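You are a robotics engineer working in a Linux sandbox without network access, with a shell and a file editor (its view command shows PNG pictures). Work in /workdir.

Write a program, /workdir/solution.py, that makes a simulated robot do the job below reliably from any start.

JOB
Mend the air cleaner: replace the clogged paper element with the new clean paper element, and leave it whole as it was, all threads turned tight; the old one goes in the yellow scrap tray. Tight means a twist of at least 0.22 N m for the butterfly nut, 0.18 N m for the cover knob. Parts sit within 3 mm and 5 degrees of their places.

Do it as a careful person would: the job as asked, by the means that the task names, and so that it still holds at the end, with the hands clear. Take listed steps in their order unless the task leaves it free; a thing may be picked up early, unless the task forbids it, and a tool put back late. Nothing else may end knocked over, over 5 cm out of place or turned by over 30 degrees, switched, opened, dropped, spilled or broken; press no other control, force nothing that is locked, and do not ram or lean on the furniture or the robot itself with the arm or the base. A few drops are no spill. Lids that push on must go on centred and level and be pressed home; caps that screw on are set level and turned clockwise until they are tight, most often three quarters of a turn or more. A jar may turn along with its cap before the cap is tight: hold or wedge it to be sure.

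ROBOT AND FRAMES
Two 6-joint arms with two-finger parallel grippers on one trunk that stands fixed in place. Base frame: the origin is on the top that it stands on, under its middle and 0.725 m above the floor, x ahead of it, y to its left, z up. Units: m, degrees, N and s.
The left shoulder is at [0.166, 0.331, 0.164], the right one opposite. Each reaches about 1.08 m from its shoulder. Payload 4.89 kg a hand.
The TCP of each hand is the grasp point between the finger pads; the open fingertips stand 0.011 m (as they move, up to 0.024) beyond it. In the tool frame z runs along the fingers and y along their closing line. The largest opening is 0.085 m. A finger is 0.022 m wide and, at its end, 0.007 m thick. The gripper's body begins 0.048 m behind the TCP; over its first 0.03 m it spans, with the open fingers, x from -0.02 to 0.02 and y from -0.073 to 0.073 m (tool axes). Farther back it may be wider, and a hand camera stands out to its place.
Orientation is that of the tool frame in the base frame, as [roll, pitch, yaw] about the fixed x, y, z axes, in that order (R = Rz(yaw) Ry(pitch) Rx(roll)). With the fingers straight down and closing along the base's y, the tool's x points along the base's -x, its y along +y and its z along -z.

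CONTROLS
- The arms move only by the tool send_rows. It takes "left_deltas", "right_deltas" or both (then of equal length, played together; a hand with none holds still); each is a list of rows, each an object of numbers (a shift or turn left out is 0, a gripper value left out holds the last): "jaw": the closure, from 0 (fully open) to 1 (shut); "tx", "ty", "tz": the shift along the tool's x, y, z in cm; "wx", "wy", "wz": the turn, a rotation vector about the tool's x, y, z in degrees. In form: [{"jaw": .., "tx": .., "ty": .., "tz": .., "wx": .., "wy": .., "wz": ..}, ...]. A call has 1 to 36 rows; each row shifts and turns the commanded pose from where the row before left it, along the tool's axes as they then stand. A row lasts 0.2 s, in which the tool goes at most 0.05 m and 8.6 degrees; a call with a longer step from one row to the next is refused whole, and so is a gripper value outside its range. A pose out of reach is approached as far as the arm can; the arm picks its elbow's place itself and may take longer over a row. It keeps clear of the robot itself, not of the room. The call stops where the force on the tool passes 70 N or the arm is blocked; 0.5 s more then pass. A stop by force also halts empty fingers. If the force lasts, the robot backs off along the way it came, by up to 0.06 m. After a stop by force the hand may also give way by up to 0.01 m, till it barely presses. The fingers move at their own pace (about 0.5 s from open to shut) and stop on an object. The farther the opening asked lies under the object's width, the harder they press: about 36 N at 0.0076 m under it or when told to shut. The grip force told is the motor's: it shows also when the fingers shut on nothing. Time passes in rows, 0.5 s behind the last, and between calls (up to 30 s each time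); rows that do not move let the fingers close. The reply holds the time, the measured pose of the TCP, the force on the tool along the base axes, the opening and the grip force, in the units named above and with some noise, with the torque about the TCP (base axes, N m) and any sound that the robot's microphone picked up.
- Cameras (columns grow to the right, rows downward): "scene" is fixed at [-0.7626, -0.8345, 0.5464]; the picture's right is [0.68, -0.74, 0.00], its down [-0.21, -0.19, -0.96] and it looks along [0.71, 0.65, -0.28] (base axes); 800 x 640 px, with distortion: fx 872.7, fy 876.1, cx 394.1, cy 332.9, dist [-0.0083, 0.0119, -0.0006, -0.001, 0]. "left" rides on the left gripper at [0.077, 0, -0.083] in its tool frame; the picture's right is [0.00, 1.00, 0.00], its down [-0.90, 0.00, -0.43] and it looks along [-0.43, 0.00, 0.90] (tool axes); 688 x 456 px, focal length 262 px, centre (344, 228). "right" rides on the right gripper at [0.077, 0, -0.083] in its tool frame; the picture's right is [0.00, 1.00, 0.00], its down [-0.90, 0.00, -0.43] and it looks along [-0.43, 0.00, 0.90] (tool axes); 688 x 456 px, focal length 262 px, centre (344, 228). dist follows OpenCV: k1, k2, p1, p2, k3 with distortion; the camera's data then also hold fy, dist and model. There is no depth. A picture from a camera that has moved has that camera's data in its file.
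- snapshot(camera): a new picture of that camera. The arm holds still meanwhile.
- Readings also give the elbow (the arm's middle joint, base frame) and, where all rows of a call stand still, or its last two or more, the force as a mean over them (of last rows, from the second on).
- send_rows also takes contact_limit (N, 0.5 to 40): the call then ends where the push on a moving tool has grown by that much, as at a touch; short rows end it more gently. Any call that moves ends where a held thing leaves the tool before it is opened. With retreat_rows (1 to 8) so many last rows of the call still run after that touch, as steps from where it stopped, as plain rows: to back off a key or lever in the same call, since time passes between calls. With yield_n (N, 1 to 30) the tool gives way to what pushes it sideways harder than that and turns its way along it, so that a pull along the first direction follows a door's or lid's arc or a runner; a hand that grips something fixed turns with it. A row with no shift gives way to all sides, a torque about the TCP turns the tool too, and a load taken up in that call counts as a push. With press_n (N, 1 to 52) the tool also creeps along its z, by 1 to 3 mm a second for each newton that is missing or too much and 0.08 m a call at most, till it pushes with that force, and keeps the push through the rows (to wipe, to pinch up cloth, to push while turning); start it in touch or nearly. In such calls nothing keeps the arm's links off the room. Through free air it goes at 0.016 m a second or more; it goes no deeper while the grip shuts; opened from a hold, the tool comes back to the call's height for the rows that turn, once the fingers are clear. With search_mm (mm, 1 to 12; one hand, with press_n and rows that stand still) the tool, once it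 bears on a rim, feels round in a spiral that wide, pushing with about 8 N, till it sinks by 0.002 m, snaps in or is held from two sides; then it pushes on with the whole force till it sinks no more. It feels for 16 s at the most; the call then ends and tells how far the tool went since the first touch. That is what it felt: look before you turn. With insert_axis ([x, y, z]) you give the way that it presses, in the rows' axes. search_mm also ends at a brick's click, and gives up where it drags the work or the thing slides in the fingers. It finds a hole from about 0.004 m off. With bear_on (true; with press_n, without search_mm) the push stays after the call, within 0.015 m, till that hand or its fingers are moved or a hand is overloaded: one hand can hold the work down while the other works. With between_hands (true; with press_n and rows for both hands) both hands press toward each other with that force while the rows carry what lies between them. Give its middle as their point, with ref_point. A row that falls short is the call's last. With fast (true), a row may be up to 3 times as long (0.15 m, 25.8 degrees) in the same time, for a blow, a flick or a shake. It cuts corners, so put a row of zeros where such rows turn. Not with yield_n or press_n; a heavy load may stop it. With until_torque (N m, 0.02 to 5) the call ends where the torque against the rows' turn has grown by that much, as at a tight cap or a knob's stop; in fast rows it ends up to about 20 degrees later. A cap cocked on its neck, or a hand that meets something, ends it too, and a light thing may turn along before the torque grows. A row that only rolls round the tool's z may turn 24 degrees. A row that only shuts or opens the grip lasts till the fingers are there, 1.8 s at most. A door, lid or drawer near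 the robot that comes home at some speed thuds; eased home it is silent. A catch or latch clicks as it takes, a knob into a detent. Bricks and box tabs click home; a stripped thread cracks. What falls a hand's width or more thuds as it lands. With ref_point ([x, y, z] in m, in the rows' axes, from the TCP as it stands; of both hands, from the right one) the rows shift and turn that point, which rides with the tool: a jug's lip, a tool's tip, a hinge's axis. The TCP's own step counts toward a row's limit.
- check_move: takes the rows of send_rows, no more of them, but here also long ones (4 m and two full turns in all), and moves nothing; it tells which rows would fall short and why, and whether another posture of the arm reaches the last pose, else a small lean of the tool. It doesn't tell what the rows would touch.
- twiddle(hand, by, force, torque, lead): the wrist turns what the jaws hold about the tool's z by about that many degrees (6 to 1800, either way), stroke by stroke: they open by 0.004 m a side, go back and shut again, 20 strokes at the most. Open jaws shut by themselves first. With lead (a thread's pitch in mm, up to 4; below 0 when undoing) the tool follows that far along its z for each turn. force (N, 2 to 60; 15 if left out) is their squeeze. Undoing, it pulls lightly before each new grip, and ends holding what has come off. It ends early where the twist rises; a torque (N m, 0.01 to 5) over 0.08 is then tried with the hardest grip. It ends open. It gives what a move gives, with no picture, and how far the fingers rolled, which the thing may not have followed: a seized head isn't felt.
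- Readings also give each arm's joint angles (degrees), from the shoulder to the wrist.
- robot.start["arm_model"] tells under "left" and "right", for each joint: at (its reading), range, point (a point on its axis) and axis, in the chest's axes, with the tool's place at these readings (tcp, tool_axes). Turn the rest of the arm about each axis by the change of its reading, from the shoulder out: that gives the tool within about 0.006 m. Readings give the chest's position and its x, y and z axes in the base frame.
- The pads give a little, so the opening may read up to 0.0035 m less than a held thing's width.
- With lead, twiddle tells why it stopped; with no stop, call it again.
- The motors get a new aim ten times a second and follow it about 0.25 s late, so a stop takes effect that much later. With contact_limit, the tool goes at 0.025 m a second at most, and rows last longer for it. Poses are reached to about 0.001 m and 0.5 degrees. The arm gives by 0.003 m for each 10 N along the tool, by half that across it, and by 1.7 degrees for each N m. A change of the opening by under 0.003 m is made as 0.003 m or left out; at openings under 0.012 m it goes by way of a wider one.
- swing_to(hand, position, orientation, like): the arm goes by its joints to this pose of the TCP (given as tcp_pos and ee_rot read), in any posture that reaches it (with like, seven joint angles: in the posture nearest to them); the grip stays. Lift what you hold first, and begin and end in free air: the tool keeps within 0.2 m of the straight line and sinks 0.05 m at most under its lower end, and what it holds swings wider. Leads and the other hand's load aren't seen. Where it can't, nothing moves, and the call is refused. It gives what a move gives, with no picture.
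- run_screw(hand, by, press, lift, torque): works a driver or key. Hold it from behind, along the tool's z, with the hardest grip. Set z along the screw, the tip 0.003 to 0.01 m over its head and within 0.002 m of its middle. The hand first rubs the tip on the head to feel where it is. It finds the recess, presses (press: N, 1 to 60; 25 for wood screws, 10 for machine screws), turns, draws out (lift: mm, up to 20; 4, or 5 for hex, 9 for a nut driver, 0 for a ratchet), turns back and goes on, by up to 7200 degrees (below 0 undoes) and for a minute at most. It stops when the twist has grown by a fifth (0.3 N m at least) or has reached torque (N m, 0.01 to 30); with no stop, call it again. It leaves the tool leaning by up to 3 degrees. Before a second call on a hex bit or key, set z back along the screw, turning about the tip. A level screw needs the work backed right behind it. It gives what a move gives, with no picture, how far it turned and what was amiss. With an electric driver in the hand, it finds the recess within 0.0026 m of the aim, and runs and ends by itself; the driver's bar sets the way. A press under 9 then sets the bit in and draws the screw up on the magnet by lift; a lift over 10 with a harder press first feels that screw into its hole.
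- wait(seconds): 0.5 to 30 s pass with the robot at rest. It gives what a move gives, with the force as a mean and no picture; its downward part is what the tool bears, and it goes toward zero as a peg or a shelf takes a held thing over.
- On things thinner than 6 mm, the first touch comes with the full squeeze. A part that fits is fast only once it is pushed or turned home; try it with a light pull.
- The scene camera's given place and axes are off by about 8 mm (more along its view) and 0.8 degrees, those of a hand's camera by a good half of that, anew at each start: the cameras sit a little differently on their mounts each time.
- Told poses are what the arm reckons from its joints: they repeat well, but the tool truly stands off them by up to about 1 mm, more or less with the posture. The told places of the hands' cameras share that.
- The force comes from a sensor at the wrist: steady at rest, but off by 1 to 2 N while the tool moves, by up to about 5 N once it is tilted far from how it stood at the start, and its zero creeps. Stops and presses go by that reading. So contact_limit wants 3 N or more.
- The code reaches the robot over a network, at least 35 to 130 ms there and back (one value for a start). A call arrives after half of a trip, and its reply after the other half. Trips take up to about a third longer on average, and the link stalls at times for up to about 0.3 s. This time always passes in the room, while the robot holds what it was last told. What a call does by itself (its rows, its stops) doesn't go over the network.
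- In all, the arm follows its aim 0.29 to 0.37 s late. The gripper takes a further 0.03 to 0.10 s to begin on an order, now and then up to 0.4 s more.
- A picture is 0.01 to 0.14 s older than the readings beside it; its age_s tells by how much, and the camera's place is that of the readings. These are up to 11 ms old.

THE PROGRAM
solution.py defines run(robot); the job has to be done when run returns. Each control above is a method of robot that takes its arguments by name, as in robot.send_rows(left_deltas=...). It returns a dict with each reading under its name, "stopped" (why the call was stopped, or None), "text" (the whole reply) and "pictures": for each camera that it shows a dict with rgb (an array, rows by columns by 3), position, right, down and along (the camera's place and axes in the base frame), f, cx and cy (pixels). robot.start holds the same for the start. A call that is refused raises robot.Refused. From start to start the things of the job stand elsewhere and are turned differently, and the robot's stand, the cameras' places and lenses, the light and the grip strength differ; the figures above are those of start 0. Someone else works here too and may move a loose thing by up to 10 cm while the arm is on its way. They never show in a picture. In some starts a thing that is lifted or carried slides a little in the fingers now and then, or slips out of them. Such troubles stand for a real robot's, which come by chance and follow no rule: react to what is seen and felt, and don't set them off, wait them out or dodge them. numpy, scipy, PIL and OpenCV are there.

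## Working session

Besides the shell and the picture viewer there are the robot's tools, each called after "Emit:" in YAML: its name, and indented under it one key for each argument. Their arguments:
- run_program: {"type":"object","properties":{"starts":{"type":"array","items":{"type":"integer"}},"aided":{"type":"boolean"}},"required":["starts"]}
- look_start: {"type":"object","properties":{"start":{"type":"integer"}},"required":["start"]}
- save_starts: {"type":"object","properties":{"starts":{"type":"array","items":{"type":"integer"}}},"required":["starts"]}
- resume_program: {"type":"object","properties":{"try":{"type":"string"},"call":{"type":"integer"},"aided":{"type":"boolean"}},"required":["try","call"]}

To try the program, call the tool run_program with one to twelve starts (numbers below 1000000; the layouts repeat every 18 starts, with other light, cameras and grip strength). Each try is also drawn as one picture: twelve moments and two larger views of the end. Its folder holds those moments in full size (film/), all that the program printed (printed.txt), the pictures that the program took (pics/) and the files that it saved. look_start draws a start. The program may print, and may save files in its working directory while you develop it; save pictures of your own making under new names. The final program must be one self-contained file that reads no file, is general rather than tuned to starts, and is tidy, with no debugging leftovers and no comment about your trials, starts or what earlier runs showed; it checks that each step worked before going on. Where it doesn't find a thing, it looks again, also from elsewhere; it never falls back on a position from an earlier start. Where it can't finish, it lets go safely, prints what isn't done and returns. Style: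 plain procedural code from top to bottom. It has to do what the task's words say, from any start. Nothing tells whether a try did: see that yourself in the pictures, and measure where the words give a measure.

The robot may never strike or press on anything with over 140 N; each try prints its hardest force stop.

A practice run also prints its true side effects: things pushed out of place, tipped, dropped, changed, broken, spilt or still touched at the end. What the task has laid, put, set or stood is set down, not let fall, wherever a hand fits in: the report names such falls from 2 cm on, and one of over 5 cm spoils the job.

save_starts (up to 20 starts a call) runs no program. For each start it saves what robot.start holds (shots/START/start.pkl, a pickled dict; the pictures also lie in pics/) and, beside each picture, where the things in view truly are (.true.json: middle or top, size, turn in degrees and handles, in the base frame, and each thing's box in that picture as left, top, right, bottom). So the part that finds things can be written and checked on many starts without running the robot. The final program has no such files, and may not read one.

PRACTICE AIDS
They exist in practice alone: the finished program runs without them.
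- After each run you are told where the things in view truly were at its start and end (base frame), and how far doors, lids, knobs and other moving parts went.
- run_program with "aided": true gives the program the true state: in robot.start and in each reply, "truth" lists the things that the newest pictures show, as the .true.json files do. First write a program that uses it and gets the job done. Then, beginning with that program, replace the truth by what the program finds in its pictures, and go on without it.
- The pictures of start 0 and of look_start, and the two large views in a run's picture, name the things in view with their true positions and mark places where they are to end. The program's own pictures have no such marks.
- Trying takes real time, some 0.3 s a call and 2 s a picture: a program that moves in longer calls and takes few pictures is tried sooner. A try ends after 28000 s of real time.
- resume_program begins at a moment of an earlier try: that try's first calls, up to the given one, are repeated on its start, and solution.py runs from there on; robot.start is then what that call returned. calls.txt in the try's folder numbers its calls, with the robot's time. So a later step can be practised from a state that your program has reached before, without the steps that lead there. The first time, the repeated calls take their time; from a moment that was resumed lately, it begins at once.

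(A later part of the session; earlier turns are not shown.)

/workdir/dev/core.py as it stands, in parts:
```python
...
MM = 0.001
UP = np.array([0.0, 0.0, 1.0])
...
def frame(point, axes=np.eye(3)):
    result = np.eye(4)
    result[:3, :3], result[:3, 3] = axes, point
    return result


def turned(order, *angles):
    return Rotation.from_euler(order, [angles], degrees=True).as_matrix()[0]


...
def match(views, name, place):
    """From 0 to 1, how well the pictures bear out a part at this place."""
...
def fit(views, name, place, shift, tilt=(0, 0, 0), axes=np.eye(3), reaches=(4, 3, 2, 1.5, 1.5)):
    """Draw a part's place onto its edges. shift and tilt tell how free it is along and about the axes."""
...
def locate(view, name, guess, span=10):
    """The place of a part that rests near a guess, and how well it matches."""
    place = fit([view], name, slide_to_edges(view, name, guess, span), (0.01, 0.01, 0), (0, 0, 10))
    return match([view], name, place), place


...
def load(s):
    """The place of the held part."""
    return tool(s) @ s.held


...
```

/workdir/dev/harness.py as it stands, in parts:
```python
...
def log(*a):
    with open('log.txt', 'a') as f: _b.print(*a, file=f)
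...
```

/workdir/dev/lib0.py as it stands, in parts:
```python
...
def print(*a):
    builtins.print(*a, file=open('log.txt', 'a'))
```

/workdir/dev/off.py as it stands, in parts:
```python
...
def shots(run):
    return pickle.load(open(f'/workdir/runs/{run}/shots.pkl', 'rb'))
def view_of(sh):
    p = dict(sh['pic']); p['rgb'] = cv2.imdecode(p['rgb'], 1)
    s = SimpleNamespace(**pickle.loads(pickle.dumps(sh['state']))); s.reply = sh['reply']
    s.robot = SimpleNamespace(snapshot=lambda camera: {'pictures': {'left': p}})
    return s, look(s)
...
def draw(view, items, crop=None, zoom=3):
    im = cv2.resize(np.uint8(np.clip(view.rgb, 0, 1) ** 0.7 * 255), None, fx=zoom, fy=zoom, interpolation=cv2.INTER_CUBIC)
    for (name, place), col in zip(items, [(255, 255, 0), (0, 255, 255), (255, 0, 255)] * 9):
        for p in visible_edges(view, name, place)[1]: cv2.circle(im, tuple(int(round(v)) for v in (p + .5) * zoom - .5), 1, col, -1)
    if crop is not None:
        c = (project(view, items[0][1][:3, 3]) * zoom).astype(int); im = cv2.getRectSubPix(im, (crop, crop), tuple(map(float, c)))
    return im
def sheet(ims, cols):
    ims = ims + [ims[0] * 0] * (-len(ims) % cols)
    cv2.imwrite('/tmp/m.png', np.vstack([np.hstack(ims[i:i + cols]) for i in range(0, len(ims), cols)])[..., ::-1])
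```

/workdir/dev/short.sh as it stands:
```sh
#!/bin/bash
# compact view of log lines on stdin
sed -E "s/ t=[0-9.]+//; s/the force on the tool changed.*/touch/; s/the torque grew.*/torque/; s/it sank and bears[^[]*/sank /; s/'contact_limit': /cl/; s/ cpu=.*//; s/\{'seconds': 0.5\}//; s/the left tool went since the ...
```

View /workdir/runs/019_start2/film.png

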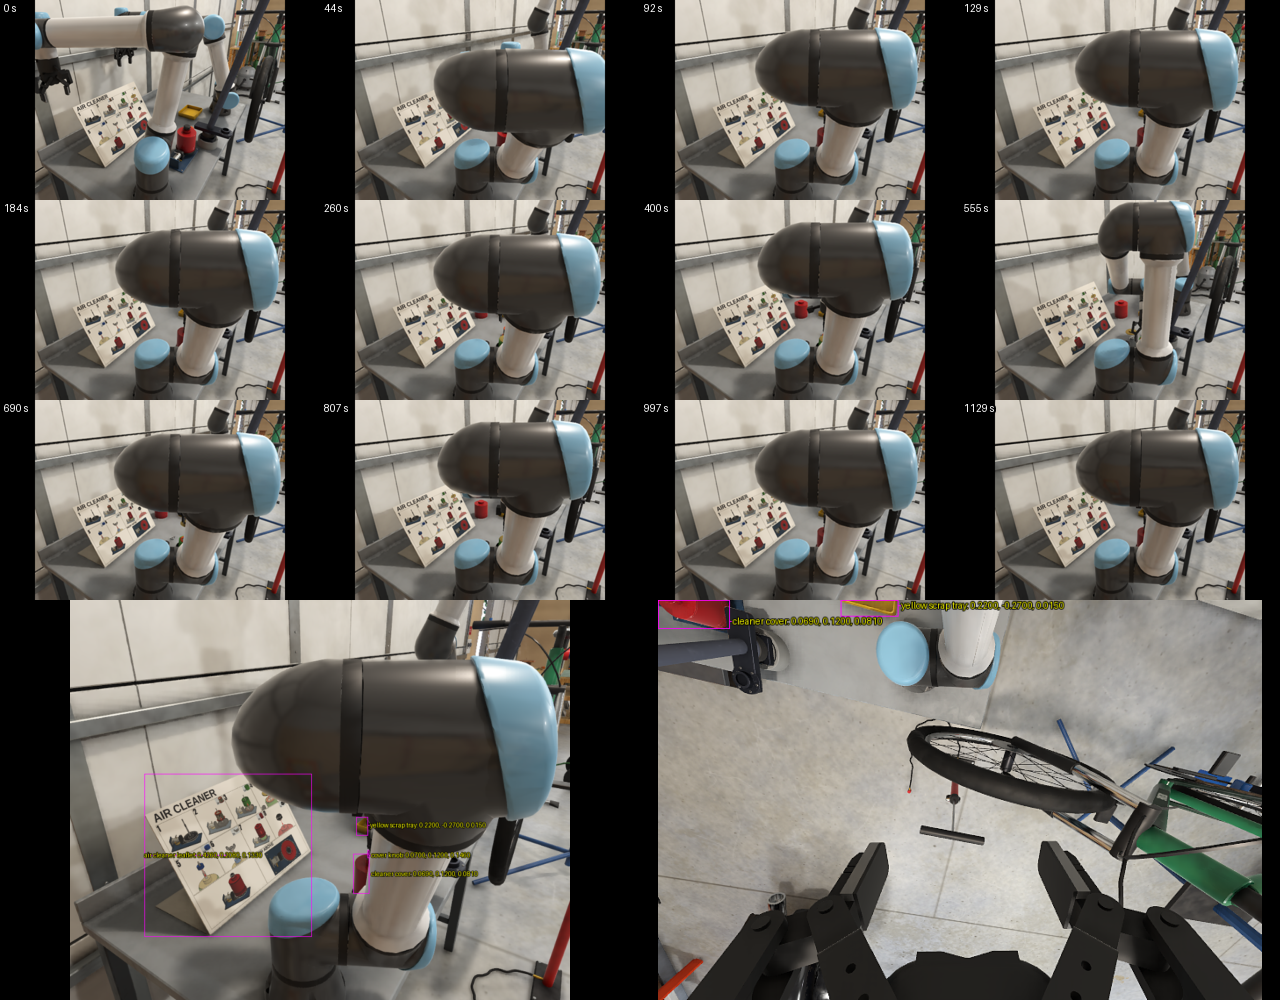

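```bash
cd /workdir/dev; python3 -c "
import pickle
for k in (0,2,7,13):
    st=pickle.load(open(f'/workdir/shots/{k}/start.pkl','rb'))
    print(st['arm_model']['right']['range'], st['right_joint angles'])
print(st['arm_model']['left']['range'])
sh=pickle.load(open('/workdir/runs/019_start0/shots.pkl','rb'))[0]
print({k:v for k,v in sh['reply'].items() if 'right' in k})
"; grep -n -A14 '>> take_off foam' ../runs/019_start2/log.txt | ./short.sh | cut -c1-220 | head -50; echo; grep -A22 '>> put_on foam' ../runs/019_start7/log.txt | ./short.sh | cut -c1-220 | head -16
```

```text
[[-170.0, 170.0], [-95.0, 112.0], [0.0, 0.0], [2.0, 164.0], [-66.0, 273.0], [-170.0, 170.0], [-175.0, 175.0]] [0.5, -5.1, 0.0, 94.0, 89.0, 90.0, 0.5]
[[-170.0, 170.0], [-95.0, 112.0], [0.0, 0.0], [2.0, 164.0], [-66.0, 273.0], [-170.0, 170.0], [-175.0, 175.0]] [26.7, 18.9, 0.0, 65.5, 84.5, 90.0, 26.7]
[[-170.0, 170.0], [-95.0, 112.0], [0.0, 0.0], [2.0, 164.0], [-66.0, 273.0], [-170.0, 170.0], [-175.0, 175.0]] [0.5, -4.5, 0.0, 86.6, 82.1, 90.0, 0.5]
[[-170.0, 170.0], [-95.0, 112.0], [0.0, 0.0], [2.0, 164.0], [-66.0, 273.0], [-170.0, 170.0], [-175.0, 175.0]] [0.5, -4.0, 0.0, 82.5, 78.5, 90.0, 0.5]
[[-170.0, 170.0], [-95.0, 112.0], [0.0, 0.0], [2.0, 164.0], [-66.0, 273.0], [-170.0, 170.0], [-175.0, 175.0]]
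{'right_tcp_pos': [-0.0658, -0.578, 0.7], 'right_ee_rot': [-179.7, 0.0, 34.5], 'right_ft_force': [-0.1, 0.1, 0.0], 'right_ft_torque': [-0.02, -0.03, -0.01], 'right_opening': 0.0852, 'right_finger_force': 0.0, 'right_joint angles': [-169.6, -12.9, 0.0, 34.8, 22.0, 90.3, -24.0], 'right_elbow': [0.1542, -0.41, 0.5779]}
297:[308] >> take_off foam
298- .309 jaw 0.0850 p=[0.2201, -0.0002, 0.0887] y=168.2 F=[-0.7, 0.6, -0.7] Tz=-0.01 o=0.0848 g=0.0 
299- .311 send p=[0.0697, 0.1203, 0.1952] y=118.3 F=[-0.6, 0.5, -0.6] Tz=0.0 o=0.0848 g=0.1 
300-[312] sits_at foam -> 0.0006 c=[0.0693 0.1206 0.0536] tilt=0.0 yaw=0 err=[-0.7 0.6 0.6] true tilt=0 yaw=-90.0 age=0
301- .314 send p=[0.0698, 0.1202, 0.1656] y=118.1 F=[-0.3, -0.6, 0.5] Tz=-0.12 o=0.0848 g=0.1 
302- .315 send {cl6} p=[0.0694, 0.1207, 0.0688] y=118.1 F=[-0.4, -1.1, 0.2] Tz=-0.15 o=0.0848 g=0.0 
303- .316 jaw 0.0660 p=[0.0694, 0.1207, 0.0689] y=118.1 F=[-0.6, -0.9, 0.9] Tz=-0.15 o=0.0704 g=15.3 
304- .317 send {cl20} p=[0.0693, 0.1207, 0.1392] y=118.5 F=[-0.1, -1.0, -0.2] Tz=-0.13 o=0.066 g=0.1 STOP the held thing left the tool; the commanded pose is now the 
305-[317] !! take_off foam: Trouble('the foam could not be lifted: stopped in row 3 (left hand): the held thing left the tool; the commanded pose is now the measured one')
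306-[318] check_hold foam -> 0.4685 c=[0.0692 0.1204 0.1041] tilt=0.6 yaw=-0 err=[-0.8 0.4 51.1] true tilt=0 yaw=-90.0 age=0 held=[-33.5 -0.3 47.6]
307:[318] >> take_off foam
308- .319 send {cl20} p=[0.0696, 0.1204, 0.215] y=118.5 F=[-0.8, -0.9, -0.1] Tz=-0.17 o=0.066 g=0.1 
309-[320] !! check_hold None: Trouble('the foam is no longer in the fingers')
310- .321 send p=[0.0694, 0.1201, 0.2599] y=118.5 F=[-0.6, -0.9, -0.2] Tz=-0.16 o=0.066 g=0.0 
311- .323 send p=[0.1028, 0.0588, 0.1993] y=118.2 F=[-0.3, -0.8, 0.1] Tz=-0.11 o=0.066 g=0.1 
312- .326 send p=[0.1027, 0.0588, 0.1994] y=118.2 F=[0.0, -0.8, 0.1] Tz=-0.09 o=0.066 g=0.1 
313- .329 send p=[0.1028, 0.0588, 0.1994] y=118.2 F=[-0.3, -0.8, -0.1] Tz=-0.11 o=0.066 g=0.0 
314- .332 send p=[0.0734, 0.1237, 0.1602] y=28.2 F=[-0.3, 0.5, -0.4] Tz=0.01 o=0.066 g=0.0 
315- .335 send p=[0.0668, 0.1247, 0.1601] y=118.3 F=[-0.6, -0.1, -1.5] Tz=0.0 o=0.066 g=0.1 
316- .338 send p=[0.0651, 0.1184, 0.1605] y=-151.8 F=[-0.7, 0.7, -1.2] Tz=0.01 o=0.066 g=0.0 
317-[339] search foam -> 0.7272 c=[0.0694 0.1207 0.0537] tilt=0.5 yaw=-0 err=[-0.6 0.7 0.7] true tilt=0 yaw=-90.0 age=0
318:[339] >> take_off foam
319- .340 jaw 0.0850 p=[0.0651, 0.1184, 0.1605] y=-151.8 F=[-0.7, 0.6, -1.5] Tz=0.01 o=0.0852 g=0.0 
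320- .342 send p=[0.0691, 0.121, 0.1951] y=118.7 F=[-1.0, 0.2, -1.1] Tz=0.0 o=0.0852 g=0.0 
321-[343] sits_at foam -> 0.001 c=[0.0694 0.1204 0.054 ] tilt=0.0 yaw=0 err=[-0.6 0.4 1. ] true tilt=0 yaw=-90.0 age=0
322- .345 send p=[0.0693, 0.1208, 0.1649] y=118.2 F=[-0.1, -0.8, 0.1] Tz=-0.11 o=0.0852 g=0.1 
323- .346 send {cl6} p=[0.0694, 0.1208, 0.0692] y=118.2 F=[-0.7, -0.9, 0.6] Tz=-0.14 o=0.0852 g=0.1 
324- .347 jaw 0.0660 p=[0.0693, 0.1208, 0.0691] y=118.2 F=[-0.4, -1.0, -0.1] Tz=-0.14 o=0.0704 g=15.5 
325- .348 send {cl20} p=[0.0689, 0.1209, 0.1956] y=118.2 F=[-0.7, -1.1, -0.6] Tz=-0.17 o=0.0704 g=15.3 
326-[349] check_hold foam -> 0.7956 c=[0.069 0.1205 0.1795] tilt=0.0 yaw=0 err=[-1. 0.5 -0.5] true tilt=0 yaw=-90.0 age=0 held=[-22.7 -0.1 31.8]
327- .351 send p=[0.0999, -0.1393, 0.0983] y=108.0 F=[-0.7, -1.1, -0.2] Tz=-0.16 o=0.0704 g=15.7 
328-[352] check_hold foam -> 0.7284 c=[ 0.1 -0.1396 0.0822] tilt=0.4 yaw=-10 err=[-1. 0.4 0.2] true tilt=0 yaw=-101.0 age=0 held=[-22.7 -0.1 31.8]
329- .353 send p=[0.1, -0.1393, 0.0984] y=108.0 F=[-0.1, -1.0, -0.2] Tz=-0.11 o=0.0704 g=15.1 
330- .354 send {cl5} p=[0.1001, -0.1396, 0.0392] y=107.9 F=[-0.8, -1.2, 0.4] Tz=-0.18 o=0.0704 g=15.6 STOP touch
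331- .355 jaw 0.0850 p=[0.1001, -0.1396, 0.0392] y=108.0 F=[-0.7, -1.3, 0.1] Tz=-0.18 o=0.0852 g=0.1 
332- .356 send p=[0.1002, -0.1398, 0.0994] y=108.0 F=[-0.2, -1.3, -0.7] Tz=-0.16 o=0.0852 g=0.0 

[364] >> put_on foam
 .365 jaw 0.0850 p=[0.0202, 0.1189, 0.1953] y=109.0 F=[0.2, -0.1, 0.2] Tz=-0.01 o=0.0853 g=0.0 
 .367 send p=[0.2218, -0.0798, 0.0989] y=122.7 F=[0.0, 0.2, 0.7] Tz=0.04 o=0.0853 g=0.1 
[368] find foam -> 1.0 c=[ 0.2217 -0.0796 0.023 ] tilt=0.0 yaw=14 err=[ 0.7 -0.6 0. ] true tilt=0 yaw=-76.0 age=0
 .369 send p=[0.2217, -0.0797, 0.099] y=122.7 F=[0.1, 0.8, 0.6] Tz=0.07 o=0.0853 g=0.0 
 .370 send {cl6} p=[0.2217, -0.0789, 0.0393] y=122.7 F=[-0.2, 0.8, 1.0] Tz=0.05 o=0.0853 g=0.0 
 .371 jaw 0.0660 p=[0.2209, -0.0794, 0.0383] y=122.7 F=[0.3, 0.6, 0.9] Tz=0.08 o=0.0675 g=1.6 STOP the held thing left the tool; the commanded pose is now the 
 .372 send {cl20} p=[0.2208, -0.0795, 0.0508] y=122.7 F=[-0.1, 0.9, 0.8] Tz=0.02 o=0.0672 g=3.3 STOP the held thing left the tool; the commanded pose is now the 
[372] !! put_on foam: Trouble('the foam could not be lifted: stopped in row 1 (left hand): the held thing left the tool; the commanded pose is now the measured one')
[373] check_hold foam -> 0.605 c=[ 0.2214 -0.0794 0.022 ] tilt=0.3 yaw=14 err=[ 1.4 -2.4 -4. ] true tilt=0 yaw=-75.0 age=0 held=[-29.8 0.6 42.3]
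[373] >> put_on foam
[373] >> take_off foam
 .374 send {cl20} p=[0.2208, -0.0794, 0.0768] y=122.7 F=[-0.3, 0.8, -0.2] Tz=0.01 o=0.0667 g=1.3 
[375] check_hold foam -> 0.667 c=[ 0.2214 -0.0792 0.048 ] tilt=0.2 yaw=14 err=[ 1.4 -2.2 -3. ] true tilt=0 yaw=-75.0 age=0 held=[-29.8 0.6 42.3]
 .377 send p=[0.1802, -0.0803, 0.1117] y=118.4 F=[-0.2, 1.1, 0.5] Tz=0.04 o=0.0664 g=1.1 
[378] check_hold foam -> 0.6348 c=[ 0.1806 -0.08 0.0829] tilt=0.2 yaw=10 err=[ 1.6 -2. -3.1] true tilt=0 yaw=-79.0 age=0 held=[-29.8 0.6 42.3]
```

```bash
cd /workdir/dev; grep -B22 'screw_down' ../runs/019_start2/log.txt | ./short.sh | cut -c1-200 | head -24
```

```text
 .525 send p=[0.0694, 0.1204, 0.1267] y=-161.5 F=[-0.8, 0.7, -0.8] Tz=0.0 o=0.052 g=0.1 
 .526 jaw 0.0000 p=[0.0695, 0.1199, 0.127] y=-161.5 F=[0.1, -2.1, 0.6] Tz=0.02 o=0.0156 g=31.6 
 .527 spin {'until_torque': 0.14} p=[0.0704, 0.1202, 0.1268] y=18.4 F=[2.4, 2.3, -0.3] Tz=0.04 o=0.0156 g=31.9 
 .528 jaw 0.0520 p=[0.0704, 0.1202, 0.1268] y=18.3 F=[-1.1, 0.1, -0.4] Tz=-0.02 o=0.052 g=0.2 
 .529 spin p=[0.0691, 0.1204, 0.1268] y=-161.4 F=[-1.0, -0.1, -0.7] Tz=0.01 o=0.052 g=0.0 
 .530 send p=[0.0691, 0.1204, 0.1268] y=-161.5 F=[-0.6, 0.3, -0.5] Tz=0.0 o=0.052 g=0.0 
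 .531 jaw 0.0000 p=[0.0693, 0.12, 0.1271] y=-161.5 F=[-0.1, -2.2, 0.4] Tz=0.01 o=0.0156 g=31.7 
 .532 spin {'until_torque': 0.14} p=[0.0707, 0.1203, 0.1267] y=18.2 F=[2.4, 1.1, -0.3] Tz=0.04 o=0.0156 g=31.6 
 .533 jaw 0.0520 p=[0.0693, 0.1204, 0.1264] y=18.6 F=[-1.1, 0.5, -0.7] Tz=0.02 o=0.052 g=0.0 
 .534 spin p=[0.0693, 0.1204, 0.1263] y=-161.8 F=[-1.0, 0.3, -0.7] Tz=0.01 o=0.052 g=0.0 
 .535 send p=[0.0693, 0.1204, 0.1263] y=-161.9 F=[-0.8, 0.1, -0.5] Tz=0.01 o=0.052 g=0.1 
 .536 jaw 0.0000 p=[0.0693, 0.1198, 0.1267] y=-161.9 F=[-0.8, -2.1, -0.2] Tz=-0.01 o=0.0156 g=32.2 
 .537 spin {'until_torque': 0.14} p=[0.0698, 0.1203, 0.1264] y=84.9 F=[0.3, -1.1, -0.3] Tz=-0.09 o=0.0156 g=31.9 STOP torque
 .538 jaw 0.0520 p=[0.0698, 0.1203, 0.1264] y=85.7 F=[-1.2, -0.1, -0.5] Tz=0.0 o=0.052 g=0.1 
 .539 send p=[0.0698, 0.1203, 0.1264] y=85.7 F=[-1.3, 0.3, -0.6] Tz=0.0 o=0.052 g=0.1 
 .540 jaw 0.0000 p=[0.0698, 0.1203, 0.1266] y=85.7 F=[-1.1, -0.1, -0.1] Tz=0.01 o=0.0156 g=31.2 
 .541 spin {'until_torque': 0.48400000000000004} p=[0.0698, 0.1201, 0.1265] y=79.6 F=[-1.4, 0.2, 0.0] Tz=0.12 o=0.016 g=31.5 STOP torque
 .542 jaw 0.0520 p=[0.0698, 0.1201, 0.1264] y=79.9 F=[-1.4, 0.0, -0.4] Tz=0.0 o=0.0524 g=0.3 
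 .543 send p=[0.0698, 0.1201, 0.1264] y=79.4 F=[-1.3, 0.2, -0.6] Tz=0.01 o=0.0524 g=0.1 
 .544 jaw 0.0000 p=[0.0699, 0.1204, 0.1266] y=79.6 F=[1.1, -0.8, -0.5] Tz=0.12 o=0.016 g=32.0 
 .545 spin {'until_torque': 0.48400000000000004} p=[0.0699, 0.12, 0.1265] y=60.1 F=[-3.0, 3.2, 6.8] Tz=0.17 o=0.016 g=31.8 STOP torque
 .546 jaw 0.0520 p=[0.0699, 0.12, 0.1265] y=60.3 F=[-1.2, 0.0, -0.5] Tz=0.0 o=0.0524 g=0.1 
[546] screw_down -> 
--
```

```bash
cd /workdir/dev; for k in 0 2 13; do awk '/>> put_on foam/,/>> put_on lid/' ../runs/019_start$k/log.txt | ./short.sh | sed -E 's/ y=[-0-9.]+//; s/ Tz=[-0-9.]+//; s/; the commanded.*//; s/c=\[[^]]*\] //' | cut -c1-170 | tail -n +7; echo; done; awk '/\[378\]/,/>> put_on lid/' ../runs/019_start7/log.txt | ./short.sh | sed -E 's/ y=[-0-9.]+//; s/ Tz=[-0-9.]+//; s/; the commanded.*//; s/c=\[[^]]*\] //' | cut -c1-170; tail -32 ../runs/019_start2/log.txt | grep '^    \.' | ./short.sh | cut -c1-150
```

```text
 .410 jaw 0.0660 p=[0.3617, -0.2602, 0.0396] F=[-1.3, -0.3, 0.1] o=0.0665 g=1.4 
 .411 send {cl20} p=[0.3616, -0.2599, 0.0643] F=[-1.4, -0.4, -0.7] o=0.0665 g=0.5 
[412] check_hold foam -> 0.6991 tilt=0.0 yaw=-64 err=[-0.9 -1.7 -0.3] true tilt=0 yaw=-155.0 age=0 held=[-22.9 -0.6 32.3]
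 .414 send p=[0.0197, 0.1193, 0.2038] F=[-0.2, 0.0, -2.2] o=0.0665 g=1.1 
[415] check_hold foam -> 0.7305 tilt=0.3 yaw=-20 err=[ 0.2 -1.8 0.2] true tilt=0 yaw=-110.0 age=0 held=[-22.9 -0.6 32.3]
 .416 send p=[0.0198, 0.1193, 0.192] F=[-1.0, 0.3, -2.1] o=0.0665 g=0.4 
 .417 send {cl7} p=[0.0203, 0.1193, 0.1101] F=[-1.2, 0.9, -2.0] o=0.07 g=11.6 STOP touch
 .418 send {'press_n': 8, 'search_mm': 3, 'insert_axis': [-0.5807029557109398, -0.0042626794087113895, 0.8141043586622277]} p=[0.022, 0.1193, 0.0563] F=[-1.9, 0.0, -0.5] 
 .419 send {cl7} p=[0.0218, 0.1196, 0.0668] F=[-0.7, 0.3, -1.5] o=0.0695 g=12.7 
[419] lower_onto_stud foam -> tilt=0.4 yaw=-21 err=[ -0.8 -0.5 -13.8] true tilt=0 yaw=-106.0 age=0 held=[-22.9 -0.6 32.3]
 .420 jaw 0.0850 p=[0.0218, 0.1196, 0.0668] F=[-0.8, -0.1, -1.3] o=0.0852 g=0.2 
 .421 send p=[0.0217, 0.1202, 0.1651] F=[-0.9, 0.2, -1.5] o=0.0852 g=0.1 
 .423 send p=[0.0201, 0.1201, 0.1949] F=[1.5, -0.3, -0.5] o=0.0852 g=0.1 
[424] sits_at foam -> 0.0019 tilt=0.0 yaw=0 err=[-0.8 -0.1 1.9] true tilt=0 yaw=-106.0 age=0
[424] put_on foam -> tilt=0.0 yaw=0 err=[-0.8 -0.1 1.9] true tilt=0 yaw=-106.0 age=0
[424] >> put_on lid

 .402 jaw 0.0660 p=[0.1, -0.1412, 0.0389] F=[0.0, -1.2, 0.8] o=0.0668 g=1.0 
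 .403 send {cl20} p=[0.1, -0.1411, 0.0636] F=[-0.3, -0.7, -1.1] o=0.0668 g=1.2 
[404] check_hold foam -> 0.6208 tilt=0.1 yaw=-11 err=[-0. -0.2 -0.3] true tilt=0 yaw=-101.0 age=0 held=[-21.7 0.4 32.3]
 .406 send p=[0.0694, 0.1191, 0.2038] F=[-0.6, -0.8, -0.6] o=0.0668 g=1.3 
[407] check_hold foam -> 0.6077 tilt=0.9 yaw=-15 err=[ 0.4 -0.2 -2.6] true tilt=0 yaw=-105.0 age=0 held=[-23.6 0.3 34. ]
 .408 send p=[0.0701, 0.1192, 0.1942] F=[-0.3, -1.1, -0.8] o=0.0668 g=0.7 
 .409 send {cl7} p=[0.0702, 0.1191, 0.0685] F=[-0.6, -0.7, -0.1] o=0.0707 g=17.2 
[409] lower_onto_stud foam -> tilt=0.2 yaw=-15 err=[ 0. 0.1 -5.9] true tilt=1 yaw=-105.0 age=0 held=[-23.6 0.3 34. ]
 .410 jaw 0.0850 p=[0.0702, 0.1191, 0.0684] F=[-0.7, -0.9, -0.1] o=0.0852 g=0.1 
 .411 send p=[0.0699, 0.1193, 0.1646] F=[-0.4, -1.2, -0.9] o=0.0852 g=0.1 
 .413 send p=[0.0694, 0.1197, 0.1947] F=[-1.1, 0.4, -1.2] o=0.0852 g=0.0 
[414] sits_at foam -> 0.0007 tilt=0.0 yaw=0 err=[-0.8 0.4 0.7] true tilt=0 yaw=-104.0 age=0
[414] put_on foam -> tilt=0.0 yaw=0 err=[-0.8 0.4 0.7] true tilt=0 yaw=-104.0 age=0
[414] >> put_on lid

 .371 jaw 0.0660 p=[0.3192, -0.3, 0.04] F=[2.2, 0.1, 2.5] o=0.0663 g=2.3 STOP the held thing left the tool
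 .372 send {cl20} p=[0.3192, -0.2995, 0.065] F=[2.0, -0.3, 1.4] o=0.0659 g=1.2 
[373] check_hold foam -> 0.581 tilt=0.0 yaw=-113 err=[-1.3 0.9 -0. ] true tilt=0 yaw=172.0 age=0 held=[-22.5 -0.4 33.1]
 .375 send p=[0.0198, 0.1695, 0.2049] F=[0.0, 0.2, 2.3] o=0.0659 g=0.9 
[376] check_hold foam -> 0.6278 tilt=0.3 yaw=0 err=[ 0.3 -1.2 -0.1] true tilt=0 yaw=-75.0 age=0 held=[-22.5 -0.4 33.1]
 .377 send p=[0.0199, 0.1701, 0.1936] F=[0.0, 0.8, 2.3] o=0.0659 g=1.3 
 .378 send {cl7} p=[0.02, 0.1695, 0.0674] F=[0.3, 1.4, 4.3] o=0.0694 g=14.8 
[378] lower_onto_stud foam -> tilt=0.1 yaw=0 err=[ 0.5 -1.2 -3.6] true tilt=2 yaw=-77.0 age=0 held=[-22.5 -0.4 33.1]
 .379 jaw 0.0850 p=[0.02, 0.1695, 0.0673] F=[0.1, 1.3, 2.3] o=0.085 g=0.1 
 .380 send p=[0.0198, 0.1695, 0.1653] F=[-0.8, 0.8, 2.0] o=0.085 g=0.1 
 .382 send p=[0.02, 0.1704, 0.1958] F=[0.3, 0.0, 0.6] o=0.085 g=0.1 
[383] sits_at foam -> 0.0008 tilt=0.0 yaw=-0 err=[-0.4 0.7 0.8] true tilt=0 yaw=-77.0 age=0
[383] put_on foam -> tilt=0.0 yaw=-0 err=[-0.4 0.7 0.8] true tilt=0 yaw=-77.0 age=0
[383] >> put_on lid

[378] check_hold foam -> 0.6348 tilt=0.2 yaw=10 err=[ 1.6 -2. -3.1] true tilt=0 yaw=-79.0 age=0 held=[-29.8 0.6 42.3]
 .379 send p=[0.1789, -0.0804, 0.1116] F=[0.5, 0.5, 0.1] o=0.0664 g=0.8 
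 .380 send {cl5} p=[0.179, -0.0805, 0.0513] F=[-0.3, 0.9, 0.7] o=0.0664 g=1.4 
 .381 jaw 0.0850 p=[0.179, -0.0805, 0.0513] F=[-0.3, 0.6, 0.6] o=0.0853 g=0.0 
 .382 send p=[0.1788, -0.0801, 0.1115] F=[0.1, 0.9, 0.3] o=0.0853 g=0.0 
[383] find foam -> 1.0 tilt=0.0 yaw=10 err=[ 0.7 -1.1 0. ] true tilt=0 yaw=-79.0 age=0
[383] take_off foam -> tilt=0.0 yaw=10 err=[ 0.7 -1.1 0. ] true tilt=0 yaw=-79.0 age=0
 .384 jaw 0.0850 p=[0.1788, -0.0803, 0.1114] F=[0.2, 0.7, 0.5] o=0.0853 g=0.0 
 .386 send p=[0.1797, -0.0791, 0.0993] F=[-0.2, 0.6, 0.8] o=0.0853 g=0.1 
[387] find foam -> 1.0 tilt=0.0 yaw=10 err=[ 0.7 -1.2 0. ] true tilt=0 yaw=-79.0 age=0
 .388 send p=[0.1797, -0.0791, 0.0994] F=[-0.2, 0.9, 0.9] o=0.0853 g=0.0 
 .389 send {cl6} p=[0.1798, -0.0793, 0.0387] F=[-0.2, 0.8, 1.0] o=0.0853 g=0.1 
 .390 jaw 0.0660 p=[0.1798, -0.0794, 0.039] F=[-0.4, 1.0, 1.3] o=0.0659 g=1.0 
 .391 send {cl20} p=[0.1798, -0.0793, 0.0638] F=[0.0, 0.7, -0.2] o=0.0664 g=1.2 
[392] check_hold foam -> 0.6958 tilt=0.0 yaw=10 err=[ 0.7 -2.1 -0.2] true tilt=0 yaw=-79.0 age=0 held=[-22.3 -0.1 32. ]
 .394 send p=[0.0207, 0.1191, 0.2048] F=[0.2, 0.9, 0.6] o=0.0664 g=0.8 
[395] check_hold foam -> 0.6969 tilt=0.6 yaw=0 err=[ 0.6 -1.6 -2.7] true tilt=0 yaw=-89.0 age=0 held=[-23.9 -0.2 33.9]
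 .396 send p=[0.0209, 0.1198, 0.1943] F=[0.1, 0.8, 0.9] o=0.0659 g=1.3 
 .397 send {cl7} p=[0.0205, 0.1188, 0.1099] F=[-0.1, 0.7, 0.3] o=0.0664 g=2.1 STOP touch
 .398 send {'press_n': 8, 'search_mm': 3, 'insert_axis': [-0.5877852522924731, 0.0028239963163549375, 0.8090120655665642]} p=[0.0198, 0.1223, 0.0513] F=[0.0, 0.9, 1.2] o=
 .399 send {cl7} p=[0.02, 0.1221, 0.0687] F=[0.0, 1.4, -0.1] o=0.0697 g=11.3 
[399] lower_onto_stud foam -> tilt=0.1 yaw=-1 err=[ -1.2 0.7 -20.7] true tilt=0 yaw=-83.0 age=0 held=[-23.9 -0.2 33.9]
 .400 jaw 0.0850 p=[0.02, 0.1221, 0.0686] F=[0.0, 1.5, 0.0] o=0.0853 g=0.0 
 .401 send p=[0.0199, 0.1226, 0.1651] F=[0.1, 1.0, 0.2] o=0.0853 g=0.1 
 .403 send p=[0.0202, 0.1194, 0.1954] F=[0.2, 0.7, 0.5] o=0.0853 g=0.1 
[404] sits_at foam -> 0.0009 tilt=0.0 yaw=-0 err=[-0.6 -0.9 0.9] true tilt=0 yaw=-83.0 age=0
[404] put_on foam -> tilt=0.0 yaw=-0 err=[-0.6 -0.9 0.9] true tilt=0 yaw=-83.0 age=0
[404] >> put_on lid
```

```bash
cd /workdir/dev; cat > t3.py <<'E'
from off import *
ims=[]
for run in ('019_start0','019_start2','019_start7','019_start13'):
    L=open(f'/workdir/runs/{run}/log.txt').read()
    import re
    ns=[int(n) for n in re.findall(r'\[(\d+)\] sits_at new element',L)]
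    for sh in shots(run):
        if sh['n'] in ns[:1]:
            s,v=view_of(sh)
            print(run,[round(match([v],'new element',fit([v],'new element',frame(s.stud+(0.026+d*MM)*UP),(.5*MM,.5*MM,0),reaches=(2,1.5))),2) for d in range(-2,9)])
            ims.append(draw(v,[('new element',frame(s.stud+0.026*UP))],crop=560,zoom=4))
sheet(ims[:2],2)
E
python3 t3.py
```

```text
019_start0 [0.71, 0.73, 0.74, 0.74, 0.74, 0.74, 0.74, 0.74, 0.73, 0.7, 0.64]
019_start2 [0.75, 0.75, 0.75, 0.75, 0.75, 0.74, 0.71, 0.67, 0.61, 0.53, 0.45]
019_start7 [0.72, 0.72, 0.72, 0.72, 0.73, 0.72, 0.71, 0.67, 0.58, 0.51, 0.44]
019_start13 [0.72, 0.73, 0.73, 0.74, 0.74, 0.73, 0.72, 0.71, 0.68, 0.62, 0.53]
```

View /tmp/m.png

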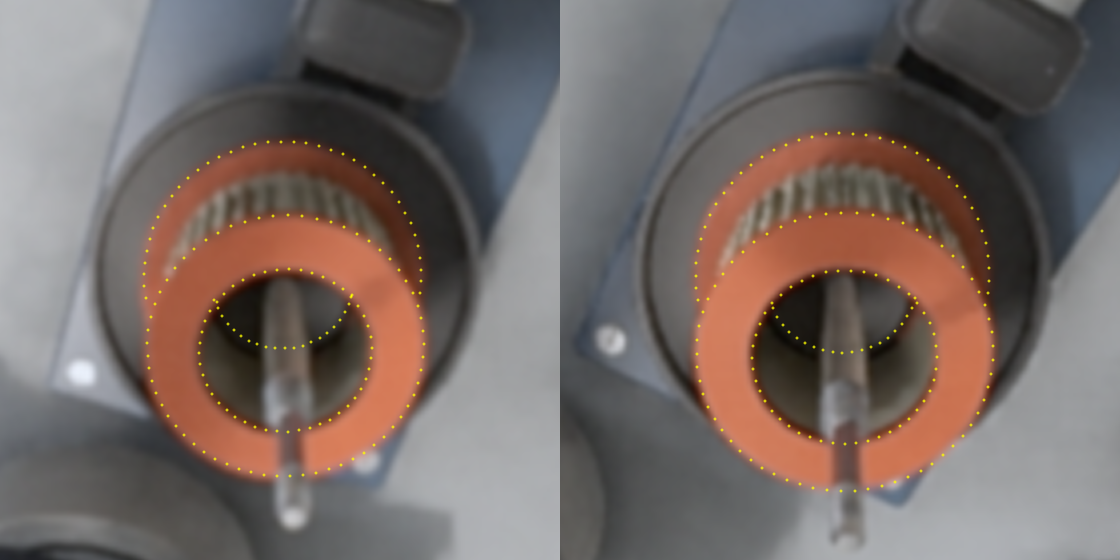

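```bash
cd /workdir/runs; grep -H MOVED 01[2489]*/log.txt | cut -c1-220 | head -12; grep -H -A5 '>> put_on new' 019_start7/log.txt 014_start7/log.txt | ../dev/short.sh | cut -c1-200
```

```text
014_start7/log.txt:[320] MOVED air cleaner leaflet [0.238, 0.238, 0.133] yaw -93.0 (call 311) -> [0.234, 0.241, 0.133] yaw -94.0 tilt 0
019_start7/log.txt:[345] >> put_on new element
019_start7/log.txt- .346 jaw 0.0820 p=[0.1706, -0.272, 0.1097] y=150.4 F=[-0.4, -0.1, 0.0] Tz=-0.02 o=0.0821 g=0.1 
019_start7/log.txt- .348 send p=[0.1022, -0.0903, 0.1064] y=79.8 F=[0.9, 0.4, -0.1] Tz=0.07 o=0.0821 g=0.2 
019_start7/log.txt-[349] find new element -> 1.0 c=[ 0.1019 -0.0914 0.026 ] tilt=0.0 yaw=0 err=[-0.1 -1.4 0. ] true tilt=0 yaw=180.0 age=0
019_start7/log.txt- .350 send p=[0.1022, -0.0914, 0.1066] y=79.8 F=[0.5, 0.5, 0.2] Tz=0.03 o=0.0821 g=0.0 
019_start7/log.txt- .351 send {cl6} p=[0.1023, -0.0917, 0.0468] y=79.8 F=[-0.2, 0.6, 0.3] Tz=-0.02 o=0.0821 g=0.0 
--
014_start7/log.txt:[318] >> put_on new element
014_start7/log.txt- .319 jaw 0.0820 p=[0.1728, -0.2715, 0.086] y=-144.8 F=[0.0, -1.0, -0.1] Tz=-0.1 o=0.0829 g=0.1 
014_start7/log.txt-[320] MOVED air cleaner leaflet [0.238, 0.238, 0.133] yaw -93.0 (call 311) -> [0.234, 0.241, 0.133] yaw -94.0 tilt 0
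014_start7/log.txt- .320 send p=[0.1021, -0.091, 0.0821] y=110.7 F=[0.0, 0.3, 0.7] Tz=0.03 o=0.0829 g=0.1 
014_start7/log.txt-[321] !! find new element: Trouble('the new element is not where it was')
014_start7/log.txt-Traceback (most recent call last):
```

```bash
cd /workdir/dev; cat > stats.py <<'E'
"""stats.py GLOB: spread of match scores by function and part."""
import sys, glob, re, collections, numpy as np
D = collections.defaultdict(list)
for f in glob.glob(f'/workdir/runs/{sys.argv[1]}_*/log.txt'):
    for m in re.finditer(r'\] (find|check_hold|search) ([a-z ]+) -> ([0-9.]+)', open(f).read()): D[m[1], m[2]].append(float(m[3]))
for k in sorted(D): print(k, len(D[k]), np.percentile(D[k], [0, 10, 50, 100]).round(2))
E
cat > t4.py <<'E'
from off import *
import re, collections
D=collections.defaultdict(list);F=collections.defaultdict(list)
rng=np.random.default_rng(0)
for d in glob.glob('/workdir/runs/01[89]_*'):
    run=d.split('/')[-1]
    ns={int(n):p for n,p in re.findall(r'\[(\d+)\] find ([a-z ]+) -> 1',open(d+'/log.txt').read())}
    for sh in shots(run):
        if sh['n'] in ns:
            s,v=view_of(sh); n=ns[sh['n']]; sc,p=locate(v,n,s.places[n],14); D[n].append(sc)
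            for _ in range(6):
                sc,q=locate(v,n,frame(turned('Z',rng.uniform(0,360))[:,0]*rng.uniform(.012,.06))@p,14)
                if np.linalg.norm(q[:3,3]-p[:3,3])>.003: F[n].append(sc)
for n in D: print(n,len(D[n]),np.percentile(D[n],[0,10,50,100]).round(2),'false',np.percentile(F[n],[50,90,98,100]).round(2))
E
python3 t4.py
```

```text
knob 15 [0.65 0.67 0.71 0.8 ] false [0.12 0.29 0.45 0.55]
cover 16 [0.79 0.81 0.83 0.85] false [0.11 0.19 0.36 0.4 ]
nut 18 [0.49 0.52 0.58 0.63] false [0.1  0.22 0.31 0.34]
seal 19 [0.76 0.76 0.79 0.81] false [0.11 0.21 0.39 0.41]
lid 17 [0.69 0.73 0.75 0.79] false [0.1  0.18 0.25 0.36]
foam 19 [0.81 0.83 0.85 0.89] false [0.11 0.36 0.46 0.48]
old element 5 [0.79 0.8  0.82 0.84] false [0.15 0.2  0.28 0.38]
new element 5 [0.78 0.8  0.83 0.86] false [0.12 0.22 0.3  0.36]
```

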